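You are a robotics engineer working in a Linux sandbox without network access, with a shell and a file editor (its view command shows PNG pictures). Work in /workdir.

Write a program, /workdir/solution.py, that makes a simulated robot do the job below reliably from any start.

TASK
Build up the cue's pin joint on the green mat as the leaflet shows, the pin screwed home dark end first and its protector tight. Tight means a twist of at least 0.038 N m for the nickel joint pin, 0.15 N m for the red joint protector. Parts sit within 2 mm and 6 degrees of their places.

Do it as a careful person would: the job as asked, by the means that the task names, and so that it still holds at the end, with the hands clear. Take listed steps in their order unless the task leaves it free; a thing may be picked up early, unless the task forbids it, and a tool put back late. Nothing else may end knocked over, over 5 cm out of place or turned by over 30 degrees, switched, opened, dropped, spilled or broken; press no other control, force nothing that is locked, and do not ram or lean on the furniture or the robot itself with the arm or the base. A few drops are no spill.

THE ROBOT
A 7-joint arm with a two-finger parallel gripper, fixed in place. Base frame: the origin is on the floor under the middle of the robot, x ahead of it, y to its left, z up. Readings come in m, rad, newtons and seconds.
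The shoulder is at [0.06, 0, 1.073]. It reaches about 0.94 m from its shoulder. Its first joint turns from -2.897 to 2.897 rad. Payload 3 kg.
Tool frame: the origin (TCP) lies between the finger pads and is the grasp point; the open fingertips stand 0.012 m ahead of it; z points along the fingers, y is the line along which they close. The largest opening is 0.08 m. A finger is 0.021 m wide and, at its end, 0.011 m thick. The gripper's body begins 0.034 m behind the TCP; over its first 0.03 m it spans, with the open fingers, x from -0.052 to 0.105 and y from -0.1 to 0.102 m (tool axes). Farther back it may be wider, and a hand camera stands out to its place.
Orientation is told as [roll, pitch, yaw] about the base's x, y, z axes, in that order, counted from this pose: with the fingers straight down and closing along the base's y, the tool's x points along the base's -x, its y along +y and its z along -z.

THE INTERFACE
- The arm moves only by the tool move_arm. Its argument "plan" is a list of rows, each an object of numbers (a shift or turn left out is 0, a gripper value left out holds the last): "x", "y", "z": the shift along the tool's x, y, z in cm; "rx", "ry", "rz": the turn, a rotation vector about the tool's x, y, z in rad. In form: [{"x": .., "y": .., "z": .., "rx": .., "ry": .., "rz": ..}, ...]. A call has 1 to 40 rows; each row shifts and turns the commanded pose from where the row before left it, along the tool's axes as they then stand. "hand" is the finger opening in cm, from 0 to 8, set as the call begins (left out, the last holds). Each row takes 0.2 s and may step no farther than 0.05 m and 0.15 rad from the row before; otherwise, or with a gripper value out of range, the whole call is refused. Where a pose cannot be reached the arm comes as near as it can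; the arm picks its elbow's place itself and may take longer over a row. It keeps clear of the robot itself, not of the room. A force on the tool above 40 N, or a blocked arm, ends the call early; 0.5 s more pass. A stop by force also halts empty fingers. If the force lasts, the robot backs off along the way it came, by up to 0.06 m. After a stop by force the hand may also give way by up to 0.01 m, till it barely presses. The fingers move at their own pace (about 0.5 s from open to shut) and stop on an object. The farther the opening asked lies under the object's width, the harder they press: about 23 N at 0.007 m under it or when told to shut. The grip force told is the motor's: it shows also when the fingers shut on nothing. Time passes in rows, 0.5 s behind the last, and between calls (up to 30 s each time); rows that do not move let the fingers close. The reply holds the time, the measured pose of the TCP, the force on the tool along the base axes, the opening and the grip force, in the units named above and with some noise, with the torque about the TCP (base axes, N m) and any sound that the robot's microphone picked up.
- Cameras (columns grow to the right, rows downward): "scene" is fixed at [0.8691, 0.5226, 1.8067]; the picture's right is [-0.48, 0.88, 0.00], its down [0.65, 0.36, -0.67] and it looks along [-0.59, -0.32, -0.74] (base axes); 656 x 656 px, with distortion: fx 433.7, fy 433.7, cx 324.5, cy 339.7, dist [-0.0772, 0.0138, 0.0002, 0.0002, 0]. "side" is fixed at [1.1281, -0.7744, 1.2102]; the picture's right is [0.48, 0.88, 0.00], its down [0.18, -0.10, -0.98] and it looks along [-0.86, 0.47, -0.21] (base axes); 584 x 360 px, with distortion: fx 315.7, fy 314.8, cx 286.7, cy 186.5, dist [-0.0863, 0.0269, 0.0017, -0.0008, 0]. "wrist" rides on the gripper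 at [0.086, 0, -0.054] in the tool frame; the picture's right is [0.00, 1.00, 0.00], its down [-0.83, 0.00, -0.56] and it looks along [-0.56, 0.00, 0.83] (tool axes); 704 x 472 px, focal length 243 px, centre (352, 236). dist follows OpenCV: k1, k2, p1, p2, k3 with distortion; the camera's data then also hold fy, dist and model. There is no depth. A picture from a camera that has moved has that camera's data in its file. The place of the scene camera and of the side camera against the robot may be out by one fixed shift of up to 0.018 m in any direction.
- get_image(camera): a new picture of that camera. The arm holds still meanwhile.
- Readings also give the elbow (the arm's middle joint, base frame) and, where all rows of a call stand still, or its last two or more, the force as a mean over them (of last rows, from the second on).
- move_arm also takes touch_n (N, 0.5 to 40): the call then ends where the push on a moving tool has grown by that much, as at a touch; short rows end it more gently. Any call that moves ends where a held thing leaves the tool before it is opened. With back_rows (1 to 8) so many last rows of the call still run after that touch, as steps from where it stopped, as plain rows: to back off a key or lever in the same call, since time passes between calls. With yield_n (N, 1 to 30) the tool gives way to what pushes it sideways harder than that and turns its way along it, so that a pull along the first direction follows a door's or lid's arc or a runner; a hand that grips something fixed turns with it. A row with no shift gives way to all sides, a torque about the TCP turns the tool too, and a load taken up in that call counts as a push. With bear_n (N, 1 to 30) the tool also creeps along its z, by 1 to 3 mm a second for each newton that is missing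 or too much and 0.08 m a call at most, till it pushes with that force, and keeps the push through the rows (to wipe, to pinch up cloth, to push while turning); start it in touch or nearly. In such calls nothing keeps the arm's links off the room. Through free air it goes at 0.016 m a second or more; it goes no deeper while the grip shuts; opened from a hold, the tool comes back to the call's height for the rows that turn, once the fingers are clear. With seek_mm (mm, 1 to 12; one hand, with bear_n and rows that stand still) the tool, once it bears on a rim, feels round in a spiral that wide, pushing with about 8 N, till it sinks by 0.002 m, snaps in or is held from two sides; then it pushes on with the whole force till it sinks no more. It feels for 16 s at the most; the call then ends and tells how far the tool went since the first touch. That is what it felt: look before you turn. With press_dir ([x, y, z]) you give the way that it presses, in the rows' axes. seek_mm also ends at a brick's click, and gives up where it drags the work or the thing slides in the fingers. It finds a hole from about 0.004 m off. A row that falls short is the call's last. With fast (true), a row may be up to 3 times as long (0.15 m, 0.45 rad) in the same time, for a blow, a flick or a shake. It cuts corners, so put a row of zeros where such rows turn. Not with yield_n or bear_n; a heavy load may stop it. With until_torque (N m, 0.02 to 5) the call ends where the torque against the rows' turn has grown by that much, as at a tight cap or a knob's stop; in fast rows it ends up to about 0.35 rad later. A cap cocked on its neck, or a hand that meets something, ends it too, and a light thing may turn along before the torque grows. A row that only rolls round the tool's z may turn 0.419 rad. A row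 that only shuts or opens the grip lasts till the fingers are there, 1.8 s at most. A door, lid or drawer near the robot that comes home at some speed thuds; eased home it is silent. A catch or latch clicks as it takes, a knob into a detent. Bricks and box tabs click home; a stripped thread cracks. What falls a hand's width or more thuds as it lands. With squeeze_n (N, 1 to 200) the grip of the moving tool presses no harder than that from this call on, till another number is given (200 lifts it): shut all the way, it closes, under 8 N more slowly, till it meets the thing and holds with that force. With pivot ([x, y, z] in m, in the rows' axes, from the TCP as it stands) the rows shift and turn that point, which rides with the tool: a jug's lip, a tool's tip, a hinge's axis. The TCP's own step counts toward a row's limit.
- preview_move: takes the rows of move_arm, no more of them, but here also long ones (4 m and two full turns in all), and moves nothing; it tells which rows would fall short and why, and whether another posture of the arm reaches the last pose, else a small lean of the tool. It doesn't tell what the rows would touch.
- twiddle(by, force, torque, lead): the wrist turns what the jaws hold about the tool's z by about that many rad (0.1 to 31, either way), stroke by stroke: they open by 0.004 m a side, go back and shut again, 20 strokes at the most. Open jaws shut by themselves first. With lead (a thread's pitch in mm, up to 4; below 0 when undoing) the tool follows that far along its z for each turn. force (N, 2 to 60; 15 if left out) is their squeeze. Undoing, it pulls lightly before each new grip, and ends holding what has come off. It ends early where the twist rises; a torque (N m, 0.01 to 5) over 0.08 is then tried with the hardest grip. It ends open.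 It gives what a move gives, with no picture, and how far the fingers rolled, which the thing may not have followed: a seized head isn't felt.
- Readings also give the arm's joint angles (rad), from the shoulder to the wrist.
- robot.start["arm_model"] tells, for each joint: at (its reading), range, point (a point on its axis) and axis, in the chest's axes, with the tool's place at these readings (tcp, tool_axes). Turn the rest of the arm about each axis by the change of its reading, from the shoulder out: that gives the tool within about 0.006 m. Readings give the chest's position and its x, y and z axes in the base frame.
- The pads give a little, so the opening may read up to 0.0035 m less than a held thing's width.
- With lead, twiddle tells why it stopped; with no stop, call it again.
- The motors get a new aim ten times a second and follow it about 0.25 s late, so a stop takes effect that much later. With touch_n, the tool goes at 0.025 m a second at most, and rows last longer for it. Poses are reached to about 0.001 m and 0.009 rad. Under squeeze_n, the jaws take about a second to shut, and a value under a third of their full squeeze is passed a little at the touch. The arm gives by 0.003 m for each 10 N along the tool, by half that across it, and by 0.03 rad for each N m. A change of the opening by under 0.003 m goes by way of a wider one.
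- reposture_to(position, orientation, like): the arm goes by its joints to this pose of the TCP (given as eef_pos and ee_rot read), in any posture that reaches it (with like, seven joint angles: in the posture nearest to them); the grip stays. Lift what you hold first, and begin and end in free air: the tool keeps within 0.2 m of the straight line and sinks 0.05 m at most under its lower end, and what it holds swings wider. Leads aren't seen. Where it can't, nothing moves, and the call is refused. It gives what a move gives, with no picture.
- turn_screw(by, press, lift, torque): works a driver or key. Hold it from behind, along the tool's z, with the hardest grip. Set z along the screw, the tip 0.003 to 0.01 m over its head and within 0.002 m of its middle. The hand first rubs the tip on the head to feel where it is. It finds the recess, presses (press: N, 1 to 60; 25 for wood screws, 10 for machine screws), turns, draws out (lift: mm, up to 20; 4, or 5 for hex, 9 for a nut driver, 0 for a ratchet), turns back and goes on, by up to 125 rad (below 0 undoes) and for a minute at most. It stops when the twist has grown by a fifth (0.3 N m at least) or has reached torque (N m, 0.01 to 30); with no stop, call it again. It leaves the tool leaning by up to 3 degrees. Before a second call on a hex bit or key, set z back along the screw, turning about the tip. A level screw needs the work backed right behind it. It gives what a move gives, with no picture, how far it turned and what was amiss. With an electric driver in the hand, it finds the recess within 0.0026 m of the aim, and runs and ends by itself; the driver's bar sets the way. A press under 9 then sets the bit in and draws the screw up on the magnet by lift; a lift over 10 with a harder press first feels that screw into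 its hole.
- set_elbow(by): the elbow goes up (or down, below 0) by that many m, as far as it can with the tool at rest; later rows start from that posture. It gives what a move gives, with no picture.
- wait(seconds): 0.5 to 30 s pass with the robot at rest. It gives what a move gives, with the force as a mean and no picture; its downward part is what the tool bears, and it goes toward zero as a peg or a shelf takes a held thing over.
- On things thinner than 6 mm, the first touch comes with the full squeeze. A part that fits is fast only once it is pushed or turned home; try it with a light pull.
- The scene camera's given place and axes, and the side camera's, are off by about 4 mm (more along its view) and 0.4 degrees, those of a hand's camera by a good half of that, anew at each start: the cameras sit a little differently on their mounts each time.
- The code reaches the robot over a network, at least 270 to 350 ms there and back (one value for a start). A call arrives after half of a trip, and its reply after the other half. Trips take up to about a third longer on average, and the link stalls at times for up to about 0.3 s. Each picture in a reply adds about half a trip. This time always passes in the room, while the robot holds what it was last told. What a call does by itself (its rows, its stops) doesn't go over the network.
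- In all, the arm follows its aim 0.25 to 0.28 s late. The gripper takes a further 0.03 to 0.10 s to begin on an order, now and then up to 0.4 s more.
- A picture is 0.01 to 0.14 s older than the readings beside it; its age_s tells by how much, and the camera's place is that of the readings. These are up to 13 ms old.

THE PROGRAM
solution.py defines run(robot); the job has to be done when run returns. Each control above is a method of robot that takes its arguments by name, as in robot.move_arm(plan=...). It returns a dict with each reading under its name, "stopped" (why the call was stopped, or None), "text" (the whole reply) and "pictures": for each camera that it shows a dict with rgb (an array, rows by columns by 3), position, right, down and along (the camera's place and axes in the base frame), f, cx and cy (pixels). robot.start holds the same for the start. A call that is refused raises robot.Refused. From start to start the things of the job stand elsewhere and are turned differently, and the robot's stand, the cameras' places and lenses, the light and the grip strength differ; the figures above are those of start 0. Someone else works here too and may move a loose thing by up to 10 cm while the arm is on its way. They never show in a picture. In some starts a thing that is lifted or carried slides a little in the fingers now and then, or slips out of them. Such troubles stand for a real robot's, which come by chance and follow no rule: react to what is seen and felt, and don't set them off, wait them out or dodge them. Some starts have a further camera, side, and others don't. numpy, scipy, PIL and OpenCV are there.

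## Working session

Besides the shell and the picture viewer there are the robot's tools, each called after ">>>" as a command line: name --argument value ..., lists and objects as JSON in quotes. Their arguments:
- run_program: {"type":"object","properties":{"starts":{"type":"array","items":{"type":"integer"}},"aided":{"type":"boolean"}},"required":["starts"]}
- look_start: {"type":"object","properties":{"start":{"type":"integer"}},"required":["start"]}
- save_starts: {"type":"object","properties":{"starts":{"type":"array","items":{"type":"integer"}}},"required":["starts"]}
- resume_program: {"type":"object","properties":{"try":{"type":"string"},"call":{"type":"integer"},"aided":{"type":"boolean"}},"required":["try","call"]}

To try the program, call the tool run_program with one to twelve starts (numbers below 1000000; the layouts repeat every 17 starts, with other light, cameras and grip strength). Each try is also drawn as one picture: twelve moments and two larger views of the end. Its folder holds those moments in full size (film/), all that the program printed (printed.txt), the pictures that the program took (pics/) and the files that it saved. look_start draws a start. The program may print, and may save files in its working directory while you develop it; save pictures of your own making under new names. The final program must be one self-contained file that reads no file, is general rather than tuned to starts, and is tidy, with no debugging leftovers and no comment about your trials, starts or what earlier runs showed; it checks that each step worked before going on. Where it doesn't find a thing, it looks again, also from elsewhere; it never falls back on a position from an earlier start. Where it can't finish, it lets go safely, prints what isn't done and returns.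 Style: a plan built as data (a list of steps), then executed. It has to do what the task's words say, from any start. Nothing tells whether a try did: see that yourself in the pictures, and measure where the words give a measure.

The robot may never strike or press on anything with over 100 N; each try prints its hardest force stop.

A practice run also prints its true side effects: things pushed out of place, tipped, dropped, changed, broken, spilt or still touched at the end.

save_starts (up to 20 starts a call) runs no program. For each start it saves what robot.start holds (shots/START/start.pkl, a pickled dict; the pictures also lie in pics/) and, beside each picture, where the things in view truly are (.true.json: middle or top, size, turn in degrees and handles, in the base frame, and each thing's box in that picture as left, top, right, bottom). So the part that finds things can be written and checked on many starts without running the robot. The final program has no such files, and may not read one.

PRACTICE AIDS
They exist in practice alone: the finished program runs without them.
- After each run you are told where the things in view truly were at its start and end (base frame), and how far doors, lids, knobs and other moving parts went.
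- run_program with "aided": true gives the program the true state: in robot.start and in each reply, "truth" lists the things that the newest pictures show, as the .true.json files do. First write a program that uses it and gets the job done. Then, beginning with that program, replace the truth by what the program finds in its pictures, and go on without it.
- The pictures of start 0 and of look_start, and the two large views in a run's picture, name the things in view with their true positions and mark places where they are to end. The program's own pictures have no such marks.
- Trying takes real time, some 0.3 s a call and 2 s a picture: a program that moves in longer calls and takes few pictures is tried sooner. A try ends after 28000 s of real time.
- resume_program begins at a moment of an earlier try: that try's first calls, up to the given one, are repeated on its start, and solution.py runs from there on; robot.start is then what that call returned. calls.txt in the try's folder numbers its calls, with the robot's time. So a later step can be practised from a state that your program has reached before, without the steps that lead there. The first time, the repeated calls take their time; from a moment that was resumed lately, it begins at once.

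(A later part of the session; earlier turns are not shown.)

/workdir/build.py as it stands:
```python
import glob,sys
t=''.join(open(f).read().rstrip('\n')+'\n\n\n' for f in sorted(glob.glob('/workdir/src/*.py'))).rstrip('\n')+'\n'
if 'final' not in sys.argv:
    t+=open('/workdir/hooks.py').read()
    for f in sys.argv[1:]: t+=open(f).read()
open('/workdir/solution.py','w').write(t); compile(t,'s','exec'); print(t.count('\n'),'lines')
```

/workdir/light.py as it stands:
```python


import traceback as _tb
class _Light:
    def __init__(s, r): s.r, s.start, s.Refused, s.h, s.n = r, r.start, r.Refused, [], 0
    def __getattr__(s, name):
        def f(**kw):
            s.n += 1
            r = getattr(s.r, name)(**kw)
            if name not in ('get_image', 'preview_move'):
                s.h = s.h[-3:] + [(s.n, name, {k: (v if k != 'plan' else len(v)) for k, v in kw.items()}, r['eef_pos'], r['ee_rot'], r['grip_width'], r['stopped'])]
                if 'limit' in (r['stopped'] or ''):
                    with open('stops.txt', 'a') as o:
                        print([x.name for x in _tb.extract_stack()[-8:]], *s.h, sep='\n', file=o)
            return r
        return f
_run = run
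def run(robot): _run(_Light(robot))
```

```bash
cd /workdir && grep -h -o "passed its limit at [0-9]* N" runs/*/log.txt runs/*/printed.txt 2>/dev/null | sort | uniq -c; echo; for r in 025 026 027 028 029 030 031 032 033 034 035 036 037 038 039 040 042 043 044; do echo $r $(cat runs/${r}_*/log.txt 2>/dev/null | grep -c "DOWN ") $(cat runs/${r}_*/log.txt 2>/dev/null | grep -c "passed its limit"); done | tr '\n' ';'; echo; grep -h -B5 "  DOWN " runs/044_start211/log.txt | cut -c1-170 | head -24; cat src/g_grasp.py | sed -n 1,140p
```

```text
     17 passed its limit at 40 N

025 0 3;026 4 0;027 44 0;028 43 1;029 21 0;030 71 0;031 48 2;032 0 0;033 32 0;034 0 0;035 0 0;036 0 0;037 34 0;038 7 0;039 32 0;040 37 0;042 51 0;043 47 0;044 27 0;
  ONE pic 16 black [393.5 498.2 747.7] tilt 33 sc 0.60 moved [0.2 0.7 0. ]
    #37 mv8 touch_n=3 t116 p 393.8 503.6 759.8 r -0.00 0.37 1.50 F 0.2 0.2 -0.2 M 0.00 w 36.0 g 0 
    #38 mv22 touch_n=1.5 t120 p 394.8 504.5 755.4 r -0.00 0.37 1.50 F 0.7 -0.6 0.3 M 0.01 w 36.0 g 0 stopped in row 17: TOUCH
    #39 mv4 bear_n=1.5 t122 p 394.9 504.5 755.4 r -0.00 0.37 1.50 F -0.4 -0.8 2.2 M 0.00 w 36.0 g 1 
    #40 mv6 t124 p 395.0 503.7 756.0 r -0.00 0.37 1.50 F -0.0 -0.2 0.1 M -0.01 w 36.0 g 0 
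  DOWN 0.3
--
  ONE pic 21 purple [264.3 360.7 743.4] tilt 0 sc 0.60 moved [ 0.3 -0.2  0. ]
    #67 mv8 touch_n=3 t191 p 264.3 361.6 755.7 r -0.00 0.00 1.31 F 0.7 -0.6 0.8 M -0.02 w 36.9 g 0 
    #68 mv21 touch_n=1.5 t196 p 264.4 361.0 752.5 r 0.00 0.00 1.31 F -1.8 -3.8 7.1 M 0.09 w 36.9 g 0 stopped in row 18: TOUCH
    #69 mv4 bear_n=1.5 t197 p 264.4 361.1 752.5 r 0.00 0.00 1.31 F -0.3 -0.4 2.2 M 0.01 w 37.1 g 0 
    #70 mv6 t200 p 264.4 361.1 752.5 r 0.00 0.00 1.31 F 0.0 -0.2 0.1 M 0.02 w 37.1 g 0 
  DOWN -0.3
--
  ONE pic 26 brass [182.6 363.  742.4] tilt 0 sc 0.68 moved [ 0.3 -0.7  0. ]
    #96 mv8 touch_n=3 t261 p 182.0 363.3 756.6 r -0.00 0.00 1.57 F 0.5 0.2 -0.2 M -0.01 w 36.8 g 0 
    #97 mv21 touch_n=1.5 t265 p 182.5 364.4 752.0 r -0.00 0.00 1.57 F 0.1 0.0 0.9 M 0.00 w 36.8 g 0 stopped in row 14: TOUCH
    #98 mv4 bear_n=1.5 t267 p 182.5 364.4 751.9 r -0.00 0.00 1.57 F -0.1 -0.5 1.6 M 0.00 w 36.7 g 0 
    #99 mv6 t269 p 182.4 364.4 752.0 r -0.00 0.00 1.57 F 0.3 -0.1 0.3 M 0.01 w 36.7 g 0 
  DOWN -0.8
--
  ONE pic 31 cream [374.8 394.6 748.4] tilt 0 sc 0.75 moved [ 0.  -1.1  0. ]
    #125 mv8 touch_n=3 t330 p 374.9 394.5 756.7 r 0.01 0.00 1.31 F -0.1 -0.4 0.5 M 0.01 w 36.6 g 0 
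    #126 mv21 touch_n=1.5 t335 p 373.7 394.1 751.5 r 0.01 0.00 1.31 F 0.4 -0.5 0.1 M -0.03 w 36.6 g 0 stopped in row 20: TOUCH
# --------------------------------------------------------------------------
# Choosing hand poses
# --------------------------------------------------------------------------

AMPLE_ROOM, LEAST_ROOM = 5 * MM, -1 * MM
MAKESHIFT = 9 * MM
SLIDE = 40 * MM


@dataclass
class Grasp:
    """A hand pose about a part, with the fingers' opening on the part and on the way to it.

    Where low is set, the fingertips all but touch what the part rests on. A makeshift
    grasp serves only to move the part to a better place.
    """
    pose: Frame
    width: float
    opening: float
    cost: float
    low: bool = False
    makeshift: bool = False


class Room:
    """The space about a place on the bench that the hand may use."""

    def __init__(self, bench, things, place):
        self.station, self.leaflet = bench.station, bench.leaflet
        pegs = [Thing(HOLDER if x == HOLDER_PLACE else PEG, np.array([x, 0, 0]), UP).out_of(bench.board)
                for x in PEG_PLACES]
        points = np.concatenate([bench.board.to_world(BOARD.skin()), bench.station.to_world(CLAMP.skin()),
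                                 bench.station.to_world(CLAMP_BOLTS), *(thing.skin() for thing in pegs + things)])
        self.points = points[np.linalg.norm((points - place)[:, :2], axis=1) < 0.2]
        self.half_width = max(0.22, abs(self.station.to_local(place)[0]) + 0.03)

    def clearance(self, grasp):
        """The least gap between the hand and what stands about, the fingertips' support left out."""
        pose, opening, closed = grasp.pose, grasp.opening, max(0.0, grasp.width - 2 * MM)
        x, y, height = self.station.to_local(pose.to_world(hand_points(opening))).T
        aside = np.abs(x) - self.half_width
        gaps = [np.min(np.interp(x, *self.leaflet) + 0.65 * height - y), np.min(np.maximum(-aside, height - 0.03)),
                np.min(np.maximum(0.075 - aside, height - 0.17)), height[16:].min() - 2 * MM]
        if min(gaps) < LEAST_ROOM:
            return min(gaps)
        local, boxes = pose.to_local(self.points)[:, None], hand_boxes(opening, closed)
        apart = np.maximum(boxes[:, 0] - local, local - boxes[:, 1]).max(-1)
        support = (local[:, 0, 2] > TIP - 2 * MM) | (self.points[:, 2] < self.station.origin[2] + height.min() + 2 * MM)
        apart[support, :2] = AMPLE_ROOM
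        bulging = np.linalg.norm(local - BULGES, axis=-1) - BULGE_RADIUS
        return min(*gaps, apart.min(initial=AMPLE_ROOM), bulging.min(initial=AMPLE_ROOM))

    def ranked(self, grasps):
        """Grasps that have room, those with most room for their cost first."""
        rated = []
        for grasp in sorted(grasps, key=lambda grasp: grasp.cost):
            if sum(worth > AMPLE_ROOM - grasp.cost for worth, _ in rated) > 5:
                break
            if within_reach(grasp.pose):
                room = self.clearance(grasp)
                rated += [(room - grasp.cost, grasp)] * bool(room > LEAST_ROOM)
        return [grasp for _, grasp in sorted(rated, key=lambda pair: -pair[0])]

    def best(self, grasps, reachable):
        """The best grasp that has room and can be reached, or None."""
        return next((grasp for grasp in self.ranked(grasps)[:40] if reachable(grasp.pose)), None)

    def openness(self, spots):
        """How far spots are from everything that stands about; what is tall counts as nearer."""
        distances = np.linalg.norm(spots[:, None, :2] - self.points[:, :2], axis=-1)
        return np.min(distances - 0.5 * (self.points[:, 2] - self.station.origin[2]), 1, initial=1.0)

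    def free_slides(self, thing):
        """Level shifts on which an upright thing runs into nothing, those that end most in the open first."""
        higher = self.points[self.points[:, 2] > thing.foot[2] + 2 * MM]
        shifts = SLIDE * np.array([heading(angle) for angle in self.station.yaw + np.arange(16) * np.pi / 8])
        ways = thing.centre + np.linspace(0, 1, 11)[:, None, None] * shifts
        gaps = np.linalg.norm(ways[:, :, None, :2] - higher[:, :2], axis=-1).min(-1, initial=1.0)
        free = gaps.min(0) > np.minimum(gaps[0] - 0.5 * MM, thing.shape.radius + 2 * MM)
        start, end = self.station.to_local(ways[[0, -1]])
        free &= MAT.covers(end, -0.02) & (end[:, 1] < np.maximum(start[:, 1] + 1 * MM, -0.04))
        return shifts[free][np.argsort(-self.openness(ways[-1][free]))]


def awkwardness(pose):
    """A small cost for turning the wrist far from where the camera faces outward."""
    return 0.25 * MM * abs(wrap(pose.yaw - bearing_of(pose.origin) - 0.3))


def hand_directions(thing, makeshift):
    """Hand axes that close across a thing, each with a cost."""
    level = across(thing.axis)[0] if tilt_of(thing.axis) > 0.01 else np.array([0.0, 1.0, 0.0])
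    axes, skews, spins = [thing.axis], [0.0], np.arange(48) * np.pi / 24
    if thing.lying:
        axes += [-thing.axis] * (thing.shape not in SCREWED)
        spins = np.add.outer((0, np.pi), (-0.15, 0, 0.15)).ravel()
        pitches = {-1.15: 0.0, 0.8: 0.5, 0.95: 1.5, -1.3: 2.5, 1.1: 3.0, 1.25: 4.0}
        if makeshift:
            axes, skews = [thing.axis], np.arange(-2, 3) * 0.15
            pitches = {way * (np.pi / 2 + lean): 2 * abs(lean) for way in (-1, 1) for lean in np.arange(-3, 4) * 0.25}
    elif thing.shape.thin and tilt_of(thing.axis) > 0.3:
        spins = np.add.outer((0, np.pi), np.arange(-3, 4) * 0.2).ravel()
        pitches = {pitch: 5 * abs(pitch) for pitch in np.arange(-4, 5) * (0.2 if makeshift else 0.1)}
    else:
        pitches = {0.0: 0.0, 0.15: 2.0, -0.15: 2.0}
        if makeshift:
            pitches = {0.3: 0.0, -0.3: 0.0, -0.45: 1.0, -0.6: 2.0}
        elif not thing.shape.thin:
            pitches.update({0.35: 4.0, -0.35: 4.0})
    for axis, skew, spin, (pitch, cost) in product(axes, skews, spins, pitches.items()):
        closing = turn(spin * axis) @ level
        hand = turn(skew * UP) @ np.column_stack([np.cross(closing, -axis), closing, -axis]) @ turn([0, -pitch, 0])
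        if hand[2, 2] < -0.5:
            yield hand, (cost + 10 * abs(closing[2]) + 10 * abs(skew)) * MM + MAKESHIFT * makeshift


def endwise_directions(thing):
    """Hand axes that close on the two ends of a lying thing, each with a cost."""
    down = unit(thing.axis * thing.axis[2] - UP)
    for way, lean in product((-1, 1), np.arange(-3, 4) * 0.2):
        closing, pointing = way * thing.axis, turn(lean * thing.axis) @ down
        cost = MAKESHIFT + (2 * abs(lean) + (12 if thing.shape is PIN else 2)) * MM
        yield np.column_stack([np.cross(closing, pointing), closing, pointing]), cost


def grasps_for(thing, bench, makeshift=False):
    """Ways to hold a thing, each as deep as the bench and the board let the fingertips go."""
    shape = thing.shape
    directions = [*hand_directions(thing, makeshift), *(endwise_directions(thing) if makeshift and thing.lying else ())]
    asides = np.linspace(-1, 1, 9) * (8.4 if makeshift else 7.2) * MM
    aheads = np.array([2, 4, 6, 8, 9, 10, 10.6, 11.2] + [11.6] * makeshift) * MM
    holds = np.stack(np.meshgrid(asides, [0.0], aheads), -1)[0]
    plays = (14 * MM, 0.0), (7 * MM, 1.2 * MM)
    for (hand, cost), (play, tight) in product(directions, plays):
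        skew = abs(hand[:, 1] @ thing.axis)
        width, swept, along = 2 * shape.radius, 21 * MM * skew, 10 * MM
        if skew > 0.9:
            width, swept, along = shape.length, 0.0, 1.3 * MM
        spot = thing.centre + thing.axis * along * (shape is PIN)
        opening = min(width + play + swept, FULL_OPENING)
```

```bash
cd /workdir; python build.py final && cat src/b_view.py src/c_shapes.py
```

```text
1774 lines
# --------------------------------------------------------------------------
# Pictures
# --------------------------------------------------------------------------

def sample(image, pixels, method=cv2.INTER_LINEAR):
    """Values of an image at an array of (column, row) positions."""
    flat = np.asarray(pixels, np.float32).reshape(-1, 2)
    count = len(flat)
    flat = np.pad(flat, ((0, 512 - count % 512), (0, 0))).reshape(-1, 512, 2)
    values = cv2.remap(image, flat, None, method, borderMode=cv2.BORDER_REPLICATE)
    values = values.reshape(-1, *image.shape[2:])[:count]
    return values.reshape(np.shape(pixels)[:-1] + image.shape[2:])


def tones(rgb):
    """Logarithmic brightness and two colour differences, which shade leaves alone."""
    r, g, b = np.moveaxis(np.log(rgb + 14.0), -1, 0)
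    return np.stack([(r + g + b) / 3, r - g, g - b], -1).astype(np.float32)


def grain(tone):
    """Products (xx, yy, xy) of the tone's gradient, evened out in strength."""
    products = np.zeros(tone.shape, np.float32)
    for channel in np.moveaxis(tone, -1, 0):
        dx, dy = (cv2.Scharr(channel, -1, *order, scale=0.1) for order in ((1, 0), (0, 1)))
        for index, (first, second) in enumerate(((dx, dx), (dy, dy), (dx, dy))):
            products[..., index] += first * second
    size = np.sqrt(products[..., :1] + products[..., 1:2]) + 1e-6
    products /= size * (size + 0.25)
    return products


def camera_of(picture):
    axes = np.column_stack([picture["right"], picture["down"], picture["along"]])
    return Frame(np.array(picture["position"], float), Rotation.from_matrix(axes).as_matrix())


class View:
    """A picture together with its camera."""

    def __init__(self, picture, camera=None):
        self.tone = tones(cv2.GaussianBlur(np.asarray(picture["rgb"], np.float32)[..., :3], (0, 0), 0.55))
        self.camera = camera or camera_of(picture)
        self.focal = np.array([picture["f"], picture.get("fy") or picture["f"]])
        self.centre = np.array([picture["cx"], picture["cy"]]) - 0.5
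        self.distortion = picture.get("dist")
        self.clear = np.zeros(self.tone.shape[:2], np.uint8)
        self.clear[3:-3, 3:-3] = 1
        self.grains, self.likeness = {}, {}
        self.green = np.clip((-self.tone[..., 1] - 0.15) / 0.15, 0, 1) * (self.tone[..., 2] > 0.08)

    def balance(self, mat_tone):
        """Take the mat's tone as the origin of all tones."""
        self.tone = self.tone - np.float32(mat_tone)
        self.likeness = {}

    def like(self, shape):
        """Image of how well each pixel's tone suits a shape, 0 to 1."""
        if shape not in self.likeness:
            off = (self.tone - np.float32(shape.tone)) / np.float32(shape.spread)
            self.likeness = dict(list(self.likeness.items())[-2:])
            self.likeness[shape] = np.exp(-0.5 * np.einsum("ijk,ijk->ij", off, off))
        return self.likeness[shape]

    def grain_at(self, pixels, blur):
        """The blurred grain at pixels. It is kept in bytes, and at twice the picture's size while sharp."""
        if not self.grains:
            products = grain(cv2.resize(self.tone, None, fx=2, fy=2, interpolation=cv2.INTER_CUBIC))
            products[..., 2] += 0.5
            self.grains[0] = cv2.convertScaleAbs(products, alpha=250)
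        if blur not in self.grains:
            blurred = cv2.GaussianBlur(self.grains[0], (0, 0), 2 * blur)
            self.grains[blur] = cv2.resize(blurred, None, fx=0.5, fy=0.5, interpolation=cv2.INTER_AREA)
        return sample(self.grains[blur], pixels if blur else 2 * pixels + 0.5) / 250 - [0, 0, 0.5]

    def pixels(self, local):
        """Picture positions of points given in the camera's axes."""
        flat = local[..., :2] / np.maximum(local[..., 2:], 1e-3)
        if self.distortion is not None:
            k1, k2, _, _, k3 = self.distortion
            r2 = np.minimum(np.sum(flat * flat, -1, keepdims=True), 2.0)
            flat = flat * (1 + r2 * (k1 + r2 * (k2 + r2 * k3)))
        return np.clip(flat * self.focal + self.centre, -9999, 9999)

    def project(self, points):
        return self.pixels(self.camera.to_local(points))

    def hide(self, corners):
        """Mark what lies behind a convex body as not seen."""
        hull = cv2.convexHull(np.round(self.project(corners)).astype(np.int32))
        cv2.fillConvexPoly(self.clear, hull, 0)
        cv2.polylines(self.clear, [hull], True, 0, 3)

    def sees(self, pixels):
        return sample(self.clear, pixels, cv2.INTER_NEAREST) > 0

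    def read(self, image, points):
        """Values of an image of this view at points in space, and which of them are seen."""
        pixels = self.project(points)
        return sample(image, pixels), self.sees(pixels)

    def edge_support(self, edges, blur):
        """How much of the edges shows in the picture, running the same way, and their length, in pixels."""
        points, steps = edges
        pixels = self.project(points)
        dx, dy = np.moveaxis(10 * (self.project(points + 0.1 * steps) - pixels), -1, 0)
        length, seen = np.hypot(dx, dy) + 1e-9, self.sees(pixels)
        xx, yy, xy = np.moveaxis(self.grain_at(pixels, blur), -1, 0)
        shown = (xx * dy * dy + yy * dx * dx - 2 * xy * dx * dy) / length
        return np.sum(seen * shown, -1), np.sum(seen * length, -1)


def edge_score(views, edges_for, blur):
    """Share, up to 1, of a shape's edges that the views bear out."""
    shown, length = np.sum([view.edge_support(edges_for(view), blur) for view in views], 0)
    return shown / (length + 5.0)


def contrast(views, image_of, region_for):
    """Mean of an image at the inner points of a region less that at the outer ones, where seen."""
    sums = 0.0
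    for view in views:
        readings = [view.read(image_of(view), points) for points in region_for(view)]
        sums = sums + np.array([[(value * seen).mean(-1), seen.mean(-1)] for value, seen in readings])
    (inside, inside_seen), (outside, outside_seen) = sums
    return inside / (inside_seen + 0.3) - outside / (outside_seen + 0.01)


def search(score, start, spread, rounds=8, count=120):
    """Climb a score by drawing guesses ever closer about the best ones."""
    random = np.random.default_rng(0)
    spread = np.asarray(spread, float)
    mean, shape = np.zeros(len(spread)), np.eye(len(spread))
    for _ in range(rounds):
        draws = mean + random.standard_normal((count, len(spread))) @ np.linalg.cholesky(shape).T
        draws[0] = mean
        best = draws[np.argsort(-score(start + draws * spread))[:count // 8]]
        shape = 0.8 * (best - mean).T @ (best - mean) / len(best) + 0.1 * shape
        mean = best.mean(0)
    found = start + mean * spread
    return found, float(score(found[None])[0])


def fit_edges(views, edges_at, start, spread):
    """Parameters at which edges_at(parameters, view) best meets the views, and the score."""
    found, spread = np.asarray(start, float), np.asarray(spread, float)
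    for blur, share in ((1.2, 1.0), (0, 0.3)):
        found, score = search(lambda guesses: edge_score(views, lambda view: edges_at(guesses, view), blur),
                              found, spread * share)
    return found, score


def straight_edges(segments, spacing):
    """Points along line segments, each with the step that it stands for."""
    points, steps = [], []
    for start, end in np.asarray(segments, float):
        count = max(2, int(np.linalg.norm(end - start) / spacing))
        points.append(start + np.outer((np.arange(count) + 0.5) / count, end - start))
        steps.append(np.tile((end - start) / count, (count, 1)))
    return np.concatenate(points), np.concatenate(steps)


def placed(points, poses):
    """Points of a level thing at each of several poses (x, y, z, yaw)."""
    return points @ turn(poses[:, 3:4] * UP).transpose(0, 2, 1) + poses[:, None, :3]


def placed_edges(edges, poses):
    return placed(edges[0], poses), placed(edges[1], poses * [0, 0, 0, 1])


# --------------------------------------------------------------------------
# Round things
# --------------------------------------------------------------------------

@dataclass(frozen=True)
class Shape:
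    """A tube, or a rod where the bore is 0, with its tone against the mat's and the spread of it."""
    name: str
    radius: float
    bore: float
    length: float
    tone: tuple = ()
    spread: tuple = ()

    @property
    def thin(self):
        return self.length < self.radius


BLACK = Shape("black joint ring", 11.2 * MM, 8.4 * MM, 4 * MM, (-0.3, 0.48, -0.24), (0.45, 0.12, 0.08))
PURPLE = Shape("purple stitch ring", 11.3 * MM, 8.3 * MM, 6 * MM, (0.2, 0.69, -0.34), (0.7, 0.10, 0.07))
BRASS = Shape("brass joint ring", 11.3 * MM, 8.3 * MM, 4 * MM, (0.5, 0.57, -0.03), (0.7, 0.06, 0.09))
COLLAR = Shape("cream joint collar", 11.4 * MM, 8.1 * MM, 16 * MM, (0.65, 0.55, -0.22), (0.45, 0.06, 0.06))
PIN = Shape("nickel joint pin", 4.5 * MM, 0.0, 74 * MM, (0.2, 0.55, -0.22), (0.7, 0.08, 0.08))
PROTECTOR = Shape("red joint protector", 10.9 * MM, 0.0, 48 * MM, (-0.4, 1.35, -0.12), (0.9, 0.25, 0.2))
TENON = Shape("tenon", 7.8 * MM, 4.8 * MM, 30 * MM)
SHAFT = Shape("shaft", 11 * MM, 0.0, 24.7 * MM)
PEG = Shape("peg", 10 * MM, 0.0, 2 * 21 * MM)
HOLDER = Shape("pin holder", 10 * MM, 0.0, 2 * 30 * MM)
WOOD = Shape("wood", 0.0, 0.0, 0.0, (0.4, 0.73, 0.0), (0.5, 0.08, 0.09))
SCREWED = PIN, PROTECTOR

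# What the hand camera makes out of a part in the fingers, from its foot up.
CLOSE_UP = {ring: replace(ring, radius=10.9 * MM, bore=8.85 * MM) for ring in (BLACK, PURPLE, BRASS)}
CLOSE_UP[COLLAR] = replace(COLLAR, radius=10.95 * MM, bore=8.6 * MM)
CLOSE_UP[PIN] = Shape("pin's dark end", 3.9 * MM, 0.0, 22 * MM, (-0.7, 0.65, -0.18), (0.45, 0.2, 0.15))
CLOSE_UP[PROTECTOR] = replace(PROTECTOR, radius=10.4 * MM, length=30 * MM)


@dataclass
class Thing:
    """A shape somewhere. Where its ends differ, the axis points to the one that goes on top."""
    shape: Shape
    centre: np.ndarray
    axis: np.ndarray
    score: float = 0.0

    @property
    def foot(self):
        return self.centre - self.axis * self.shape.length / 2

    @property
    def lying(self):
        return tilt_of(self.axis) > 1.0

    def contains(self, point):
        """Whether a point lies well within the outer wall."""
        core = max(0.0, self.shape.length / 2 - 6 * MM)
        nearest = self.centre + self.axis * np.clip((point - self.centre) @ self.axis, -core, core)
        return np.linalg.norm(point - nearest) < 9 * MM

    def reshaped(self, shape):
        """Another shape on the same foot."""
        return replace(self, shape=shape, centre=self.foot + self.axis * shape.length / 2)

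    def out_of(self, frame):
        return replace(self, centre=frame.to_world(self.centre), axis=frame.axes @ self.axis)

    def within(self, frame):
        return self.out_of(frame.inverse())

    def skin(self, spacing=4 * MM):
        """Points on the outer wall."""
        radius, length = self.shape.radius, self.shape.length
        angles = np.linspace(0, 2 * np.pi, int(2 * np.pi * radius / spacing) + 1, endpoint=False)
        first, second = across(self.axis)
        rim = radius * (np.outer(np.cos(angles), first) + np.outer(np.sin(angles), second))
        levels = np.linspace(-length / 2, length / 2, int(length / spacing) + 2)
        return (self.centre + rim + levels[:, None, None] * self.axis).reshape(-1, 3)


def facing(centres, axes, eye):
    """For each tube: its axis and its radius toward the eye, a third direction, the eye's offsets."""
    ray = eye - centres
    height = np.sum(ray * axes, -1, keepdims=True)
    toward = ray - height * axes + 1e-7
    axes = axes * np.where(height < 0, -1.0, 1.0)
    distance = np.linalg.norm(toward, axis=-1, keepdims=True)
    toward = toward / distance
    return axes[:, None], toward[:, None], np.cross(axes, toward)[:, None], np.abs(height), distance


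def tube_edges(shape, centres, axes, eye):
    """Rims and outlines of tubes as seen from the eye; a hidden point gets no step."""
    up, toward, side, height, distance = facing(centres, axes, eye)
    half, count = shape.length / 2, 20
    angles = (np.arange(count) + 0.5) * 2 * np.pi / count
    cos, sin = np.cos(angles), np.sin(angles)
    outward = cos[:, None] * toward + sin[:, None] * side
    around = (cos[:, None] * side - sin[:, None] * toward) * 2 * np.pi / count
    front = cos > shape.radius / distance
    face = (height > half) & (cos > -2)
    rims = [(shape.radius, half, front | face), (shape.radius, -half, front)]
    if shape.bore:
        slant = distance / np.maximum(height, 1e-4)
        rims += [(shape.bore, half, face), (shape.bore, -half, cos < -slant * half / shape.bore)]
    points = [centres[:, None] + level * up + radius * outward for radius, level, _ in rims]
    steps = [radius * around * seen[..., None] for radius, _, seen in rims]
    count = int(shape.length / (4 * MM)) + 1
    levels = ((np.arange(count) + 0.5) / count - 0.5)[:, None] * shape.length
    graze = np.minimum(shape.radius / distance, 1.0)[..., None]
    for way in (-1, 1):
        flank = shape.radius * (graze * toward + way * np.sqrt(1 - graze ** 2) * side)
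        points.append(centres[:, None] + flank + levels * up)
        steps.append(np.repeat(up * shape.length / count, count, 1))
    return np.concatenate(points, 1), np.concatenate(steps, 1)


def tube_region(shape, centres, axes, eye):
    """Points that must show the tubes' own colour, and points just outside their outline."""
    up, toward, side, _, _ = facing(centres, axes, eye)
    angles = (np.arange(16) + 0.5) * np.pi / 8
    cos, sin = np.cos(angles)[:, None], np.sin(angles)[:, None]
    outward = cos * toward + sin * side
    half = shape.length / 2
    scatter = np.sin(np.arange(16) * 2.4)[:, None]
    wall = (shape.radius + shape.bore) / 2
    body = wall * outward + up * (half - 1 * MM) * (scatter if half > 5 * MM else 1.0)
    halo = (shape.radius + 3 * MM) * outward - np.sign(cos) * (half + 2 * MM) * up
    if half > 5 * MM:
        halo = np.concatenate([halo, (shape.radius + 3 * MM) * np.sign(sin) * side + scatter * half * up], 1)
    return centres[:, None] + body, centres[:, None] + halo


def varied(thing, changes):
    """Centres and axes of a thing shifted (x, y, z) and tipped (two ways) by each change."""
    first, second = across(thing.axis)
    axes = thing.axis + changes[:, 3:4] * first + changes[:, 4:5] * second
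    return thing.centre + changes[:, :3], unit(axes)
```

```bash
cd /workdir && cat src/d_scene.py; sed -n 140,260p src/g_grasp.py
```

```text
# --------------------------------------------------------------------------
# The work place. Its frame lies on the bench under the cue, y away from the robot.
# --------------------------------------------------------------------------

@dataclass(frozen=True)
class Block:
    """A box that stands on the bench, about its frame's y offset."""
    half_x: float
    half_y: float
    height: float
    y: float = 0.0

    def edges(self, spacing, grown=0.0):
        """The outline of the top."""
        x, y = self.half_x + grown, self.half_y + grown
        corners = np.array([(-x, -y, 0), (x, -y, 0), (x, y, 0), (-x, y, 0)]) + (0, self.y, self.height)
        return straight_edges(np.stack([corners, np.roll(corners, 1, 0)], 1), spacing)

    def bands(self, spacing, offsets):
        return np.concatenate([self.edges(spacing, offset)[0] for offset in offsets])

    def top_points(self, spacing):
        lines = [np.linspace(-half, half, int(2 * half / spacing) + 2) for half in (self.half_x, self.half_y)]
        x, y = np.meshgrid(*lines)
        return np.column_stack([x.ravel(), y.ravel() + self.y, np.full(x.size, self.height)])

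    def skin(self, spacing=4 * MM):
        """Points on the top and the walls."""
        walls = [self.edges(spacing)[0] - drop * UP for drop in np.arange(8 * MM, self.height - 4 * MM, 8 * MM)]
        return np.concatenate([self.top_points(spacing), *walls])

    def covers(self, points, margin=0.0):
        return ((np.abs(points[..., 0]) < self.half_x + margin)
                & (np.abs(points[..., 1] - self.y) < self.half_y + margin))


MAT = Block(181.6 * MM, 189.6 * MM, 0.0, -53.4 * MM)
CLAMP = Block(52.3 * MM, 30.2 * MM, 27.3 * MM)
CLAMP_BOLTS = np.array(list(product((-44, -40, -36, 36, 40, 44), [-35.5], (10, 18)))) * MM
BOARD = Block(162 * MM, 32 * MM, 10 * MM)
PEG_PLACES = np.array([-135, -81, -27, 27, 81, 135]) * MM
HOLDER_PLACE = 81 * MM
SHOULDER_HEIGHT = 52 * MM
CUE_HEIGHT = 82 * MM
BAND_OFFSETS = np.array([3, 9, 20]) * MM


def rough_mat(view, height):
    """Middle and heading (up to a quarter turn) of the green mat in one picture, or None."""
    step = 4 * MM
    line = np.arange(-1.2, 1.2, step)
    rows = [view.read(view.green, np.column_stack(np.broadcast_arrays(line, y, height))) for y in line]
    green, seen = map(np.array, zip(*rows))
    mask = cv2.morphologyEx(((green > 0.5) & seen).astype(np.uint8), cv2.MORPH_OPEN, np.ones((2, 2)))
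    _, labels, stats, _ = cv2.connectedComponentsWithStats(mask)
    mask[stats[labels, cv2.CC_STAT_AREA] * step ** 2 < 0.004] = 0
    mask = cv2.morphologyEx(mask, cv2.MORPH_CLOSE, np.ones((21, 21)))
    patches = cv2.findContours(mask, cv2.RETR_EXTERNAL, cv2.CHAIN_APPROX_SIMPLE)[0]
    for patch in sorted(patches, key=cv2.contourArea, reverse=True):
        middle, sides, degrees = cv2.minAreaRect(patch)
        if min(sides) * step < MAT.half_x:
            continue
        scale = (MAT.half_x + MAT.half_y) / (np.mean(sides) * step)
        point = np.append(np.array(middle) * step - 1.2, height)
        point = view.camera.origin + scale * (point - view.camera.origin)
        square = max(sides) < 1.5 * min(sides) and cv2.contourArea(patch) > 0.5 * np.prod(sides)
        if square and 0.6 < scale < 1.5 and np.hypot(*point[:2]) < 1.0:
            return point, np.radians(degrees)
    return None


def find_station(views, middle, yaw):
    """Pose of the work place from the outlines of the mat and the clamp, or None."""
    green = np.concatenate([MAT.bands(0.05, -BAND_OFFSETS), CLAMP.bands(0.02, BAND_OFFSETS + 4 * MM)])
    other = np.concatenate([MAT.bands(0.05, BAND_OFFSETS), CLAMP.bands(0.02, -BAND_OFFSETS)])

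    def score(poses):
        region = placed(green, poses), placed(other, poses)
        return contrast(views, lambda view: view.green, lambda view: region)

    turns = yaw + np.arange(4) * np.pi / 2
    tries = [search(score, np.append(middle - MAT.y * heading(angle + np.pi / 2), angle), [0.02, 0.02, 0.02, 0.04])
             for angle in turns]
    pose, best = max(tries, key=lambda found: found[1])
    return refine_station(views, level_frame(pose[:3], pose[3]), 3 * MM) if best > 0.5 else None


def refine_station(views, station, spread):
    edges = [np.concatenate(both) for both in zip(MAT.edges(0.015), CLAMP.edges(0.005))]
    pose, _ = fit_edges(views, lambda poses, view: placed_edges(edges, poses),
                        np.append(station.origin, station.yaw), [spread] * 3 + [3 * spread])
    return level_frame(pose[:3], pose[3])


def find_cue(views, station):
    """The point on the bench under the cue's axis, from the outline of its tenon."""
    middle = (CUE_HEIGHT - TENON.length / 2) * UP

    def edges_at(centres, view):
        return tube_edges(TENON, centres, np.tile(UP, (len(centres), 1)), view.camera.origin)

    centre, _ = fit_edges(views, edges_at, station.origin + middle, [1.5 * MM, 1.5 * MM, 0.5 * MM])
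    return np.append(centre[:2], (centre[2] - middle[2] + station.origin[2]) / 2)


def mat_tone(views, station):
    points = station.to_world(MAT.bands(0.01, [-0.03, -0.06, -0.09]))
    samples = []
    for view in views:
        green, seen = view.read(view.green, points)
        samples.append(view.read(view.tone, points)[0][seen & (green > 0.9)])
    return np.median(np.concatenate(samples), 0)


def leaflet_foot(views, station):
    """A line (its x and y values) that the leaflet's foot keeps behind, from how far back the mat shows."""
    x, y = np.meshgrid(np.linspace(-0.17, 0.17, 18), np.arange(0.035, MAT.y + MAT.half_y, 0.005))
    points = station.to_world(np.stack([x, y, 0 * x], -1))
    readings = [view.read(view.green, points) for view in views]
    depths = np.where(sum(seen & (green > 0.7) for green, seen in readings) > 1, y, y[0]).max(0)
    return np.r_[-0.45, x[0], 0.45], np.r_[depths[0] - 0.1, depths, depths[-1] - 0.1]


def find_board(views, station):
    """Pose of the parts board, or None."""
    wood, other = BOARD.bands(0.03, -BAND_OFFSETS[:2]), BOARD.bands(0.03, BAND_OFFSETS[:2] + 3 * MM)

    def score(poses):
        region = placed(wood, poses), placed(other, poses)
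        return contrast(views[:3], lambda view: view.like(WOOD), lambda view: region)

    x, y, yaw = np.meshgrid(np.arange(-0.15, 0.151, 0.03), np.arange(-0.27, 0.1, 0.012), np.arange(-0.6, 0.61, 0.1))
    poses = np.column_stack([station.to_world(np.column_stack([x.flat, y.flat, 0 * x.ravel()])),
                             station.yaw + yaw.ravel()])
    pose, best = search(score, poses[np.argmax(score(poses))], [0.02, 0.02, 1e-6, 0.04])
    if best < 0.25:
        return None
    edges = BOARD.edges(0.008)
    pose, _ = fit_edges(views, lambda poses, view: placed_edges(edges, poses), pose, [3 * MM, 3 * MM, 1e-6, 0.01])
    return level_frame(pose[:3], pose[3])


        opening = min(width + play + swept, FULL_OPENING)
        tips = np.array([(x, side * y, TIP) for x in np.linspace(-10.5, 10.5, 8) * MM for side in (-1, 1)
                         for y in (width / 2, opening / 2 + 12 * MM)]) @ hand.T
        origins = spot - holds @ hand.T
        points = origins[:, :, None] + tips
        gaps = np.min(points[..., 2] - bench.floor(points), -1) - 0.4 * MM
        for row in np.flatnonzero(gaps.max(1) > 0):
            depth = np.argmax(gaps[row] > 0)
            gap = gaps[row, depth]
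            low = bool(gap < 2.1 * MM)
            pose = Frame(origins[row, depth] - UP * gap * low, hand)
            aside, _, ahead = pose.to_local(spot)
            shallow = 1.5 * max(0.0, ahead - 9.5 * MM) + 0.2 * max(0.0, ahead - 5 * MM)
            penalty = tight + 0.5 * abs(aside) + shallow + awkwardness(pose)
            yield Grasp(pose, width, opening, cost + penalty, low, makeshift)


def presses_for(thing):
    """Ways to lay the lowest edge of the shut fingertips on the top of an upright thing."""
    offsets = np.array(list(product((-5, 0, 5), (-9, 0, 9), [0]))) * MM
    for yaw, lean, offset in product(np.arange(24) * np.pi / 12, (-0.75, -0.5, -0.25, 0.25, 0.5), offsets):
        axes = hand_axes(yaw, lean)
        spot = thing.centre + thing.shape.length / 2 * UP + turn(yaw * UP) @ offset
        pose = Frame(spot - axes @ [-np.sign(axes[2, 0]) * 10.5 * MM, 0, TIP], axes)
        yield Grasp(pose, 0.0, 0.0, abs(lean) * MM + 0.15 * np.linalg.norm(offset) + awkwardness(pose))


def free_spots(bench):
    """Points of the mat, those farthest from everything else first."""
    x, y = np.meshgrid(np.arange(-0.14, 0.141, 0.02), np.arange(-0.19, 0.0, 0.02))
    spots = bench.station.to_world(np.column_stack([x.flat, y.flat, 0 * x.ravel()]))
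    return spots[np.argsort(-Room(bench, bench.others(None), spots.mean(0)).openness(spots))]


def resting_pose(held, width, axes, spot):
    """The hand pose with given axes in which a held thing or the fingertips touch the bench, over a spot."""
    tips = box_corners(hand_boxes(width, width)[:2]).reshape(-1, 3)
    lowest = np.min(np.concatenate([held.skin(), tips]) @ axes[2])
    return Frame(spot - axes @ held.centre, axes).at_height(spot[2] - lowest)


def centred(held):
    """A thing in the tool frame as the fingers align it: midway between them, square to their travel or along it."""
    kept = [0, 1, 0] if abs(held.axis[1]) > 0.9 else [1, 0, 1]
    return replace(held, centre=held.centre * [1, 0, 1], axis=unit(held.axis * kept))


def upright_pose(held, yaw, foot):
    """The hand pose, turned to a yaw, in which a held thing stands upright with its foot at a point."""
    axes = hand_axes(yaw, np.arctan2(-held.axis[0], -held.axis[2]))
    return Frame(foot - axes @ held.foot, axes)
```

```bash
cd /workdir && cat src/e_parts.py
```

```text
# --------------------------------------------------------------------------
# Finding the parts
# --------------------------------------------------------------------------

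FOUND_SCORE, SURE_SCORE = 0.38, 0.44
LEANS = [0.5, 0.8]


def colour_score(views, colour, shape, centres, axes):
    """How well tubes of a shape show the colour of a (possibly other) shape."""
    return np.maximum(0, contrast(views, lambda view: view.like(colour),
                                  lambda view: tube_region(shape, centres, axes, view.camera.origin)))


def match_score(views, shape, centres, axes, blur=0):
    """How well tubes suit the views, in outline and in colour."""
    shown = edge_score(views, lambda view: tube_edges(shape, centres, axes, view.camera.origin), blur)
    return shown + 0.2 * np.sqrt(colour_score(views, shape, shape, centres, axes))


def scored(views, shape, centre, axis):
    """A thing with its match score.

    The score is lowered for a ring of another ring's colour, for a leaning ring that fits
    as well beside its place (it is then only a straight edge) and for a pin with no dark end.
    """
    pose = shape, centre[None], axis[None]
    thing = Thing(shape, centre, axis, match_score(views, *pose)[0])
    if shape.thin:
        own, *rivals = (colour_score(views, colour, *pose)[0] for colour in (shape, BLACK, PURPLE, BRASS))
        thing.score -= 0.25 * (max(own, *rivals) - own) / (max(own, *rivals) + 0.02)
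        if tilt_of(axis) > 0.3:
            beside = centre + np.outer((-1.3, 1.3), across(axis)[0]) * shape.radius
            thing.score -= 1.5 * max(0.0, match_score(views, shape, beside, np.array([axis, axis])).mean() - 0.27)
    elif shape is PIN and thing.lying:
        thing.score -= 0.4 * np.clip(0.7 - max(footness(views, thing, way) for way in (axis, -axis)), 0, 0.7)
    return thing


def refit(views, thing, spread, blurs=(1.0, 0)):
    """The thing at its best match nearby; spread is that of x, y, z and the two ways of tipping."""
    change, spread = np.zeros(5), np.maximum(spread, 1e-9)
    for stage, blur in enumerate(blurs):
        def score(changes):
            return (match_score(views, thing.shape, *varied(thing, changes), blur)
                    - 0.003 * np.sum((changes / spread) ** 2, -1))
        change, _ = search(score, change, spread * 0.4 ** stage, rounds=7, count=96)
    centres, axes = varied(thing, change[None])
    return scored(views, thing.shape, centres[0], axes[0])


def brightness(views, points, percentiles):
    """Percentiles of the brightness of points wherever they are seen."""
    readings = [view.read(view.tone, points) for view in views]
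    values = [tone[0] for tones_read, seen in readings for tone in tones_read[seen]]
    return np.percentile(values or [np.nan], percentiles)


def footness(views, thing, way):
    """How much one end looks like the foot: the pin's is dark up to a bright band, the protector's shows a bore."""
    end = thing.centre + way * thing.shape.length / 2
    if thing.shape is PIN:
        tip, band = (brightness(views, end - np.outer(np.linspace(*span, 7) * MM, way), 50)
                     for span in ((4, 17), (25, 34)))
        return np.nan_to_num(band - tip)
    grid = np.mgrid[-3:4, -3:4].reshape(2, -1).T
    face = end + MM * grid[np.hypot(*grid.T) < 4] @ np.array(across(way))
    dark, light = brightness([view for view in views if unit(view.camera.origin - end) @ way > 0.2], face, (10, 75))
    return np.nan_to_num(light - dark, nan=0.125)


def foot_first(views, thing):
    """The thing with its axis pointing away from the end that is, or must be, below."""
    if thing.lying and thing.shape in SCREWED:
        turned = footness(views, thing, thing.axis) > footness(views, thing, -thing.axis)
    else:
        turned = thing.axis[2] < 0
    return replace(thing, axis=-thing.axis) if turned else thing


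def held_from_above(view, thing):
    """An upright part in the fingers, placed by its foot. It has slid up or down only if that fits clearly better."""
    foot = thing.reshaped(CLOSE_UP[thing.shape])
    kept, slid = (refit([view], foot, [2.5 * MM, 2.5 * MM, depth, 0, 0], blurs=(1.5, 0.7, 0)) for depth in (0, 3 * MM))
    return (slid if slid.score > kept.score + 0.05 else kept).reshaped(thing.shape)


def held_from_side(view, thing):
    """An upright part in the fingers, moved only by a clear shift across the line of sight."""
    shift = refit([view], thing, [1.5 * MM] * 3 + [0, 0], blurs=(1.5, 0.7, 0)).centre - thing.centre
    ray = unit(thing.centre - view.camera.origin)
    shift -= ray * (ray @ shift)
    return replace(thing, centre=thing.centre + shift * (np.linalg.norm(shift) > 2.5 * MM))


def ring_response(views, points, step):
    """For a level grid of points: how clearly a circle of the rings' size shows about each."""
    x, y = step * np.mgrid[-10:11, -10:11][::-1]
    radius = np.hypot(x, y) + 1e-9
    band = np.exp(-0.5 * ((radius - BRASS.radius + 1 * MM) / (1.5 * MM)) ** 2) / radius ** 2
    kernels = band * (x * x - y * y), band * 2 * x * y
    total = 0.0
    for view in views:
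        tone, seen = view.read(view.tone, points)
        xx, yy, xy = np.moveaxis(grain(tone) * seen[..., None], -1, 0)
        total = total + cv2.filter2D(xx - yy, -1, kernels[0]) + cv2.filter2D(2 * xy, -1, kernels[1])
    return total / len(views) / np.sum(band * radius ** 2)


class Bench:
    """What is known of the work place: the station, the parts board, the leaflet and the loose parts."""

    STEP = 1.5 * MM
    GRID = np.stack(np.meshgrid(np.arange(-0.30, 0.30, STEP), np.arange(-0.27, 0.12, STEP), [0.0]), -1)[:, :, 0]

    def __init__(self, station, board, leaflet):
        self.station, self.board, self.leaflet = station, board, leaflet
        self.parts = {}

    def others(self, shape):
        return [thing for thing in self.parts.values() if thing.shape is not shape]

    def floor(self, points):
        """Height of the surface under points."""
        on_board = BOARD.covers(self.board.to_local(points))
        on_clamp = CLAMP.covers(self.station.to_local(points))
        return self.station.origin[2] + BOARD.height * on_board + CLAMP.height * on_clamp

    def grounded(self, shape, centres, axes):
        """Centres raised or lowered until the tubes' undersides touch the surface."""
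        downhill = unit(axes * axes[..., 2:] - UP) * (np.abs(axes[..., 2:]) < 0.999)
        undersides = [centres + shape.radius * downhill + share * shape.length * axes
                      for share in np.linspace(-0.5, 0.5, 2 + int(shape.length / (10 * MM)))]
        return centres + UP * np.max([self.floor(points) - points[..., 2] for points in undersides], 0)[..., None]

    def rating(self, thing):
        """A thing's score, less something for a pose in which it would hardly rest."""
        tilt = tilt_of(thing.axis)
        gap = abs(thing.centre - self.grounded(thing.shape, thing.centre, thing.axis))[2]
        propped = BOARD.covers(self.board.to_local(thing.centre), 15 * MM) or any(
            np.linalg.norm(thing.centre - other.centre) < 26 * MM for other in self.others(thing.shape))
        if thing.lying:
            doubt = 0.2 if thing.shape.thin else 0.0 if tilt > 1.56 else 0.03
        else:
            doubt = 0.0 if tilt < 0.01 else 0.03 if propped else 0.2
        return thing.score - doubt - 20 * max(0.0, gap - 3 * MM)

    def settle(self, views, thing):
        """Fit a thing freely, and again as standing or lying level if it nearly does."""
        if thing.shape is PIN and not thing.lying:
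            return refit(views, thing, [1.5 * MM, 1.5 * MM, 0, 0, 0])
        fits = [refit(views, thing, [2.5 * MM, 2.5 * MM, 2 * MM, 0.15, 0.15])]
        centre, tilt = fits[0].centre, tilt_of(fits[0].axis)
        if not 0.3 < tilt < 1.3:
            axis = unit(fits[0].axis * [1, 1, 0]) if tilt > 1 else UP
            level = Thing(thing.shape, self.grounded(thing.shape, centre, axis), axis)
            level = refit(views, level, [2 * MM, 2 * MM, 1 * MM, 0.08 * (tilt > 1), 0])
            level = replace(level, centre=self.grounded(thing.shape, level.centre, level.axis))
            fits = [level] + fits * (0.1 < tilt < 1.5)
        return max(fits, key=self.rating)

    def confirm(self, views, thing):
        """The best fit of a thing to close views, a tube being tried from a leaning pose as well."""
        guesses = [thing]
        if thing.shape not in SCREWED:
            guesses.append(self.likely_pose(views, thing.shape, thing.centre, LEANS))
        return max((self.settle(views, guess) for guess in guesses), key=self.rating)

    def peaks(self, response, count):
        """The places on the bench where a response on the grid is highest."""
        places = []
        for _ in range(count):
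            place = self.GRID[np.unravel_index(np.argmax(response), response.shape)]
            places.append(self.station.to_world(place))
            response = np.where(np.linalg.norm(self.GRID - place, axis=-1) < 0.018, -np.inf, response)
        return places

    def coloured_places(self, views, shape, heights, count):
        """Places about the mat where, at one of some heights in mm, the shape's colour gathers in all the views."""
        distance = self.STEP * np.hypot(*np.mgrid[-13:14, -13:14])
        inside = (distance < shape.radius + 1 * MM) & (distance > shape.bore - 3 * MM)
        outside = distance > shape.radius + 5 * MM
        responses = []
        for height in heights:
            points = self.station.to_world(self.GRID + height * MM * UP)
            values, seen = np.array([view.read(view.like(shape), points) for view in views]).swapaxes(0, 1)
            agreed = (np.sum(np.sqrt(values) * seen, 0) / (seen.sum(0) + 0.5)) ** 2
            within, around = (cv2.filter2D(agreed, -1, mask / mask.sum()) for mask in (inside, outside))
            responses.append((within - around) / (around + 0.03))
        return self.peaks(np.max(responses, 0), count)

    def round_places(self, views, count):
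        """Places about the mat where something round and flat lies, whatever its colour."""
        points = self.station.to_world(self.GRID)
        points[..., 2] = self.floor(points) + 3 * MM
        return self.peaks(ring_response(views, points, self.STEP), count)

    def likely_pose(self, views, shape, place, tilts):
        """The best pose of a shape near a place, at one of the given tilts."""
        count, step, reach = (1, 1.5, 6) if max(tilts) == 0 else (8, 3, 6) if max(tilts) < 1 else (15, 3, 6)
        slides = [0.0]
        if shape is PIN and count > 1:
            count, reach, slides = 40, 0, np.linspace(-0.4, 0.4, 9) * PIN.length
        shifts = np.mgrid[-reach:reach + 0.1:step, -reach:reach + 0.1:step, 0:1].reshape(3, -1).T * MM
        axes = [np.cos(tilt) * UP + np.sin(tilt) * heading(self.board.yaw + 2 * np.pi * k / count)
                for tilt in tilts for k in range(count)]
        poses = np.array([(place + shift + slide * axis, axis) for axis, shift, slide in product(axes, shifts, slides)])
        return self.best_pose(views, shape, poses[:, 0], poses[:, 1], 0.6 if reach else 1.5)

    def leaning_pose(self, views, shape):
        """The best pose of a ring that leans on the board's edge."""
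        points, steps = BOARD.edges(3 * MM)
        points, outward = self.board.to_world(points), unit(np.cross(UP, steps)) @ self.board.axes.T
        poses = [(points + out * MM * outward, np.cos(tilt) * UP + np.sin(tilt) * outward)
                 for tilt, out in ((0.47, 10), (0.63, 7), (0.8, 4), (0.95, 3))]
        return self.best_pose(views, shape, *map(np.concatenate, zip(*poses)), 0.6)

    def best_pose(self, views, shape, places, axes, blur):
        centres = self.grounded(shape, places, axes)
        best = np.argmax(match_score(views, shape, centres, axes, blur))
        return scored(views, shape, centres[best], axes[best])

    def candidates(self, views, shape, round_places):
        """Matches for a shape that are none of the other known parts, the best first."""
        def ranked(things):
            sure = [other for other in self.others(shape) if other.score > SURE_SCORE]
            free = [thing for thing in things if not any(other.contains(thing.centre) for other in sure)]
            return sorted(free, key=self.rating, reverse=True)

        if shape is PIN:
            holder = self.board.to_world([HOLDER_PLACE, 0, BOARD.height + PIN.length / 2])
            standing = self.settle(views, Thing(PIN, holder, UP))
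            if standing.score > FOUND_SCORE:
                return [standing]
            ways = [[np.pi / 2], [1.1, 1.25, 1.4]]
        else:
            ways = [[0.0], LEANS] + [[np.pi / 2]] * (not shape.thin)
        tries = list(product(self.coloured_places(views, shape, (4, 9, 14, 20), 6), ways))
        upright = round_places if shape.thin else self.coloured_places(views, shape, (35, 50, 65, 80), 2)
        tries += [(place, [0.0]) for place in upright]
        poses = [self.likely_pose(views, shape, place, tilts) for place, tilts in tries]
        poses += [self.leaning_pose(views, shape)] if shape.thin else []
        return ranked(self.settle(views, pose) for pose in ranked(poses)[:4])
```

```bash
cd /workdir && python build.py final && awk 'length>120' solution.py; grep -n "open(\|pickle\|truth\|import " solution.py; cp solution.py /tmp/final_v2.py; md5sum solution.py
```

```text
1774 lines
7:from dataclasses import dataclass, replace
8:from itertools import product
10:import cv2
11:import numpy as np
12:from scipy.spatial.transform import Rotation
d660f97cb84b15bea6b91abf35eda8f5  solution.py
```

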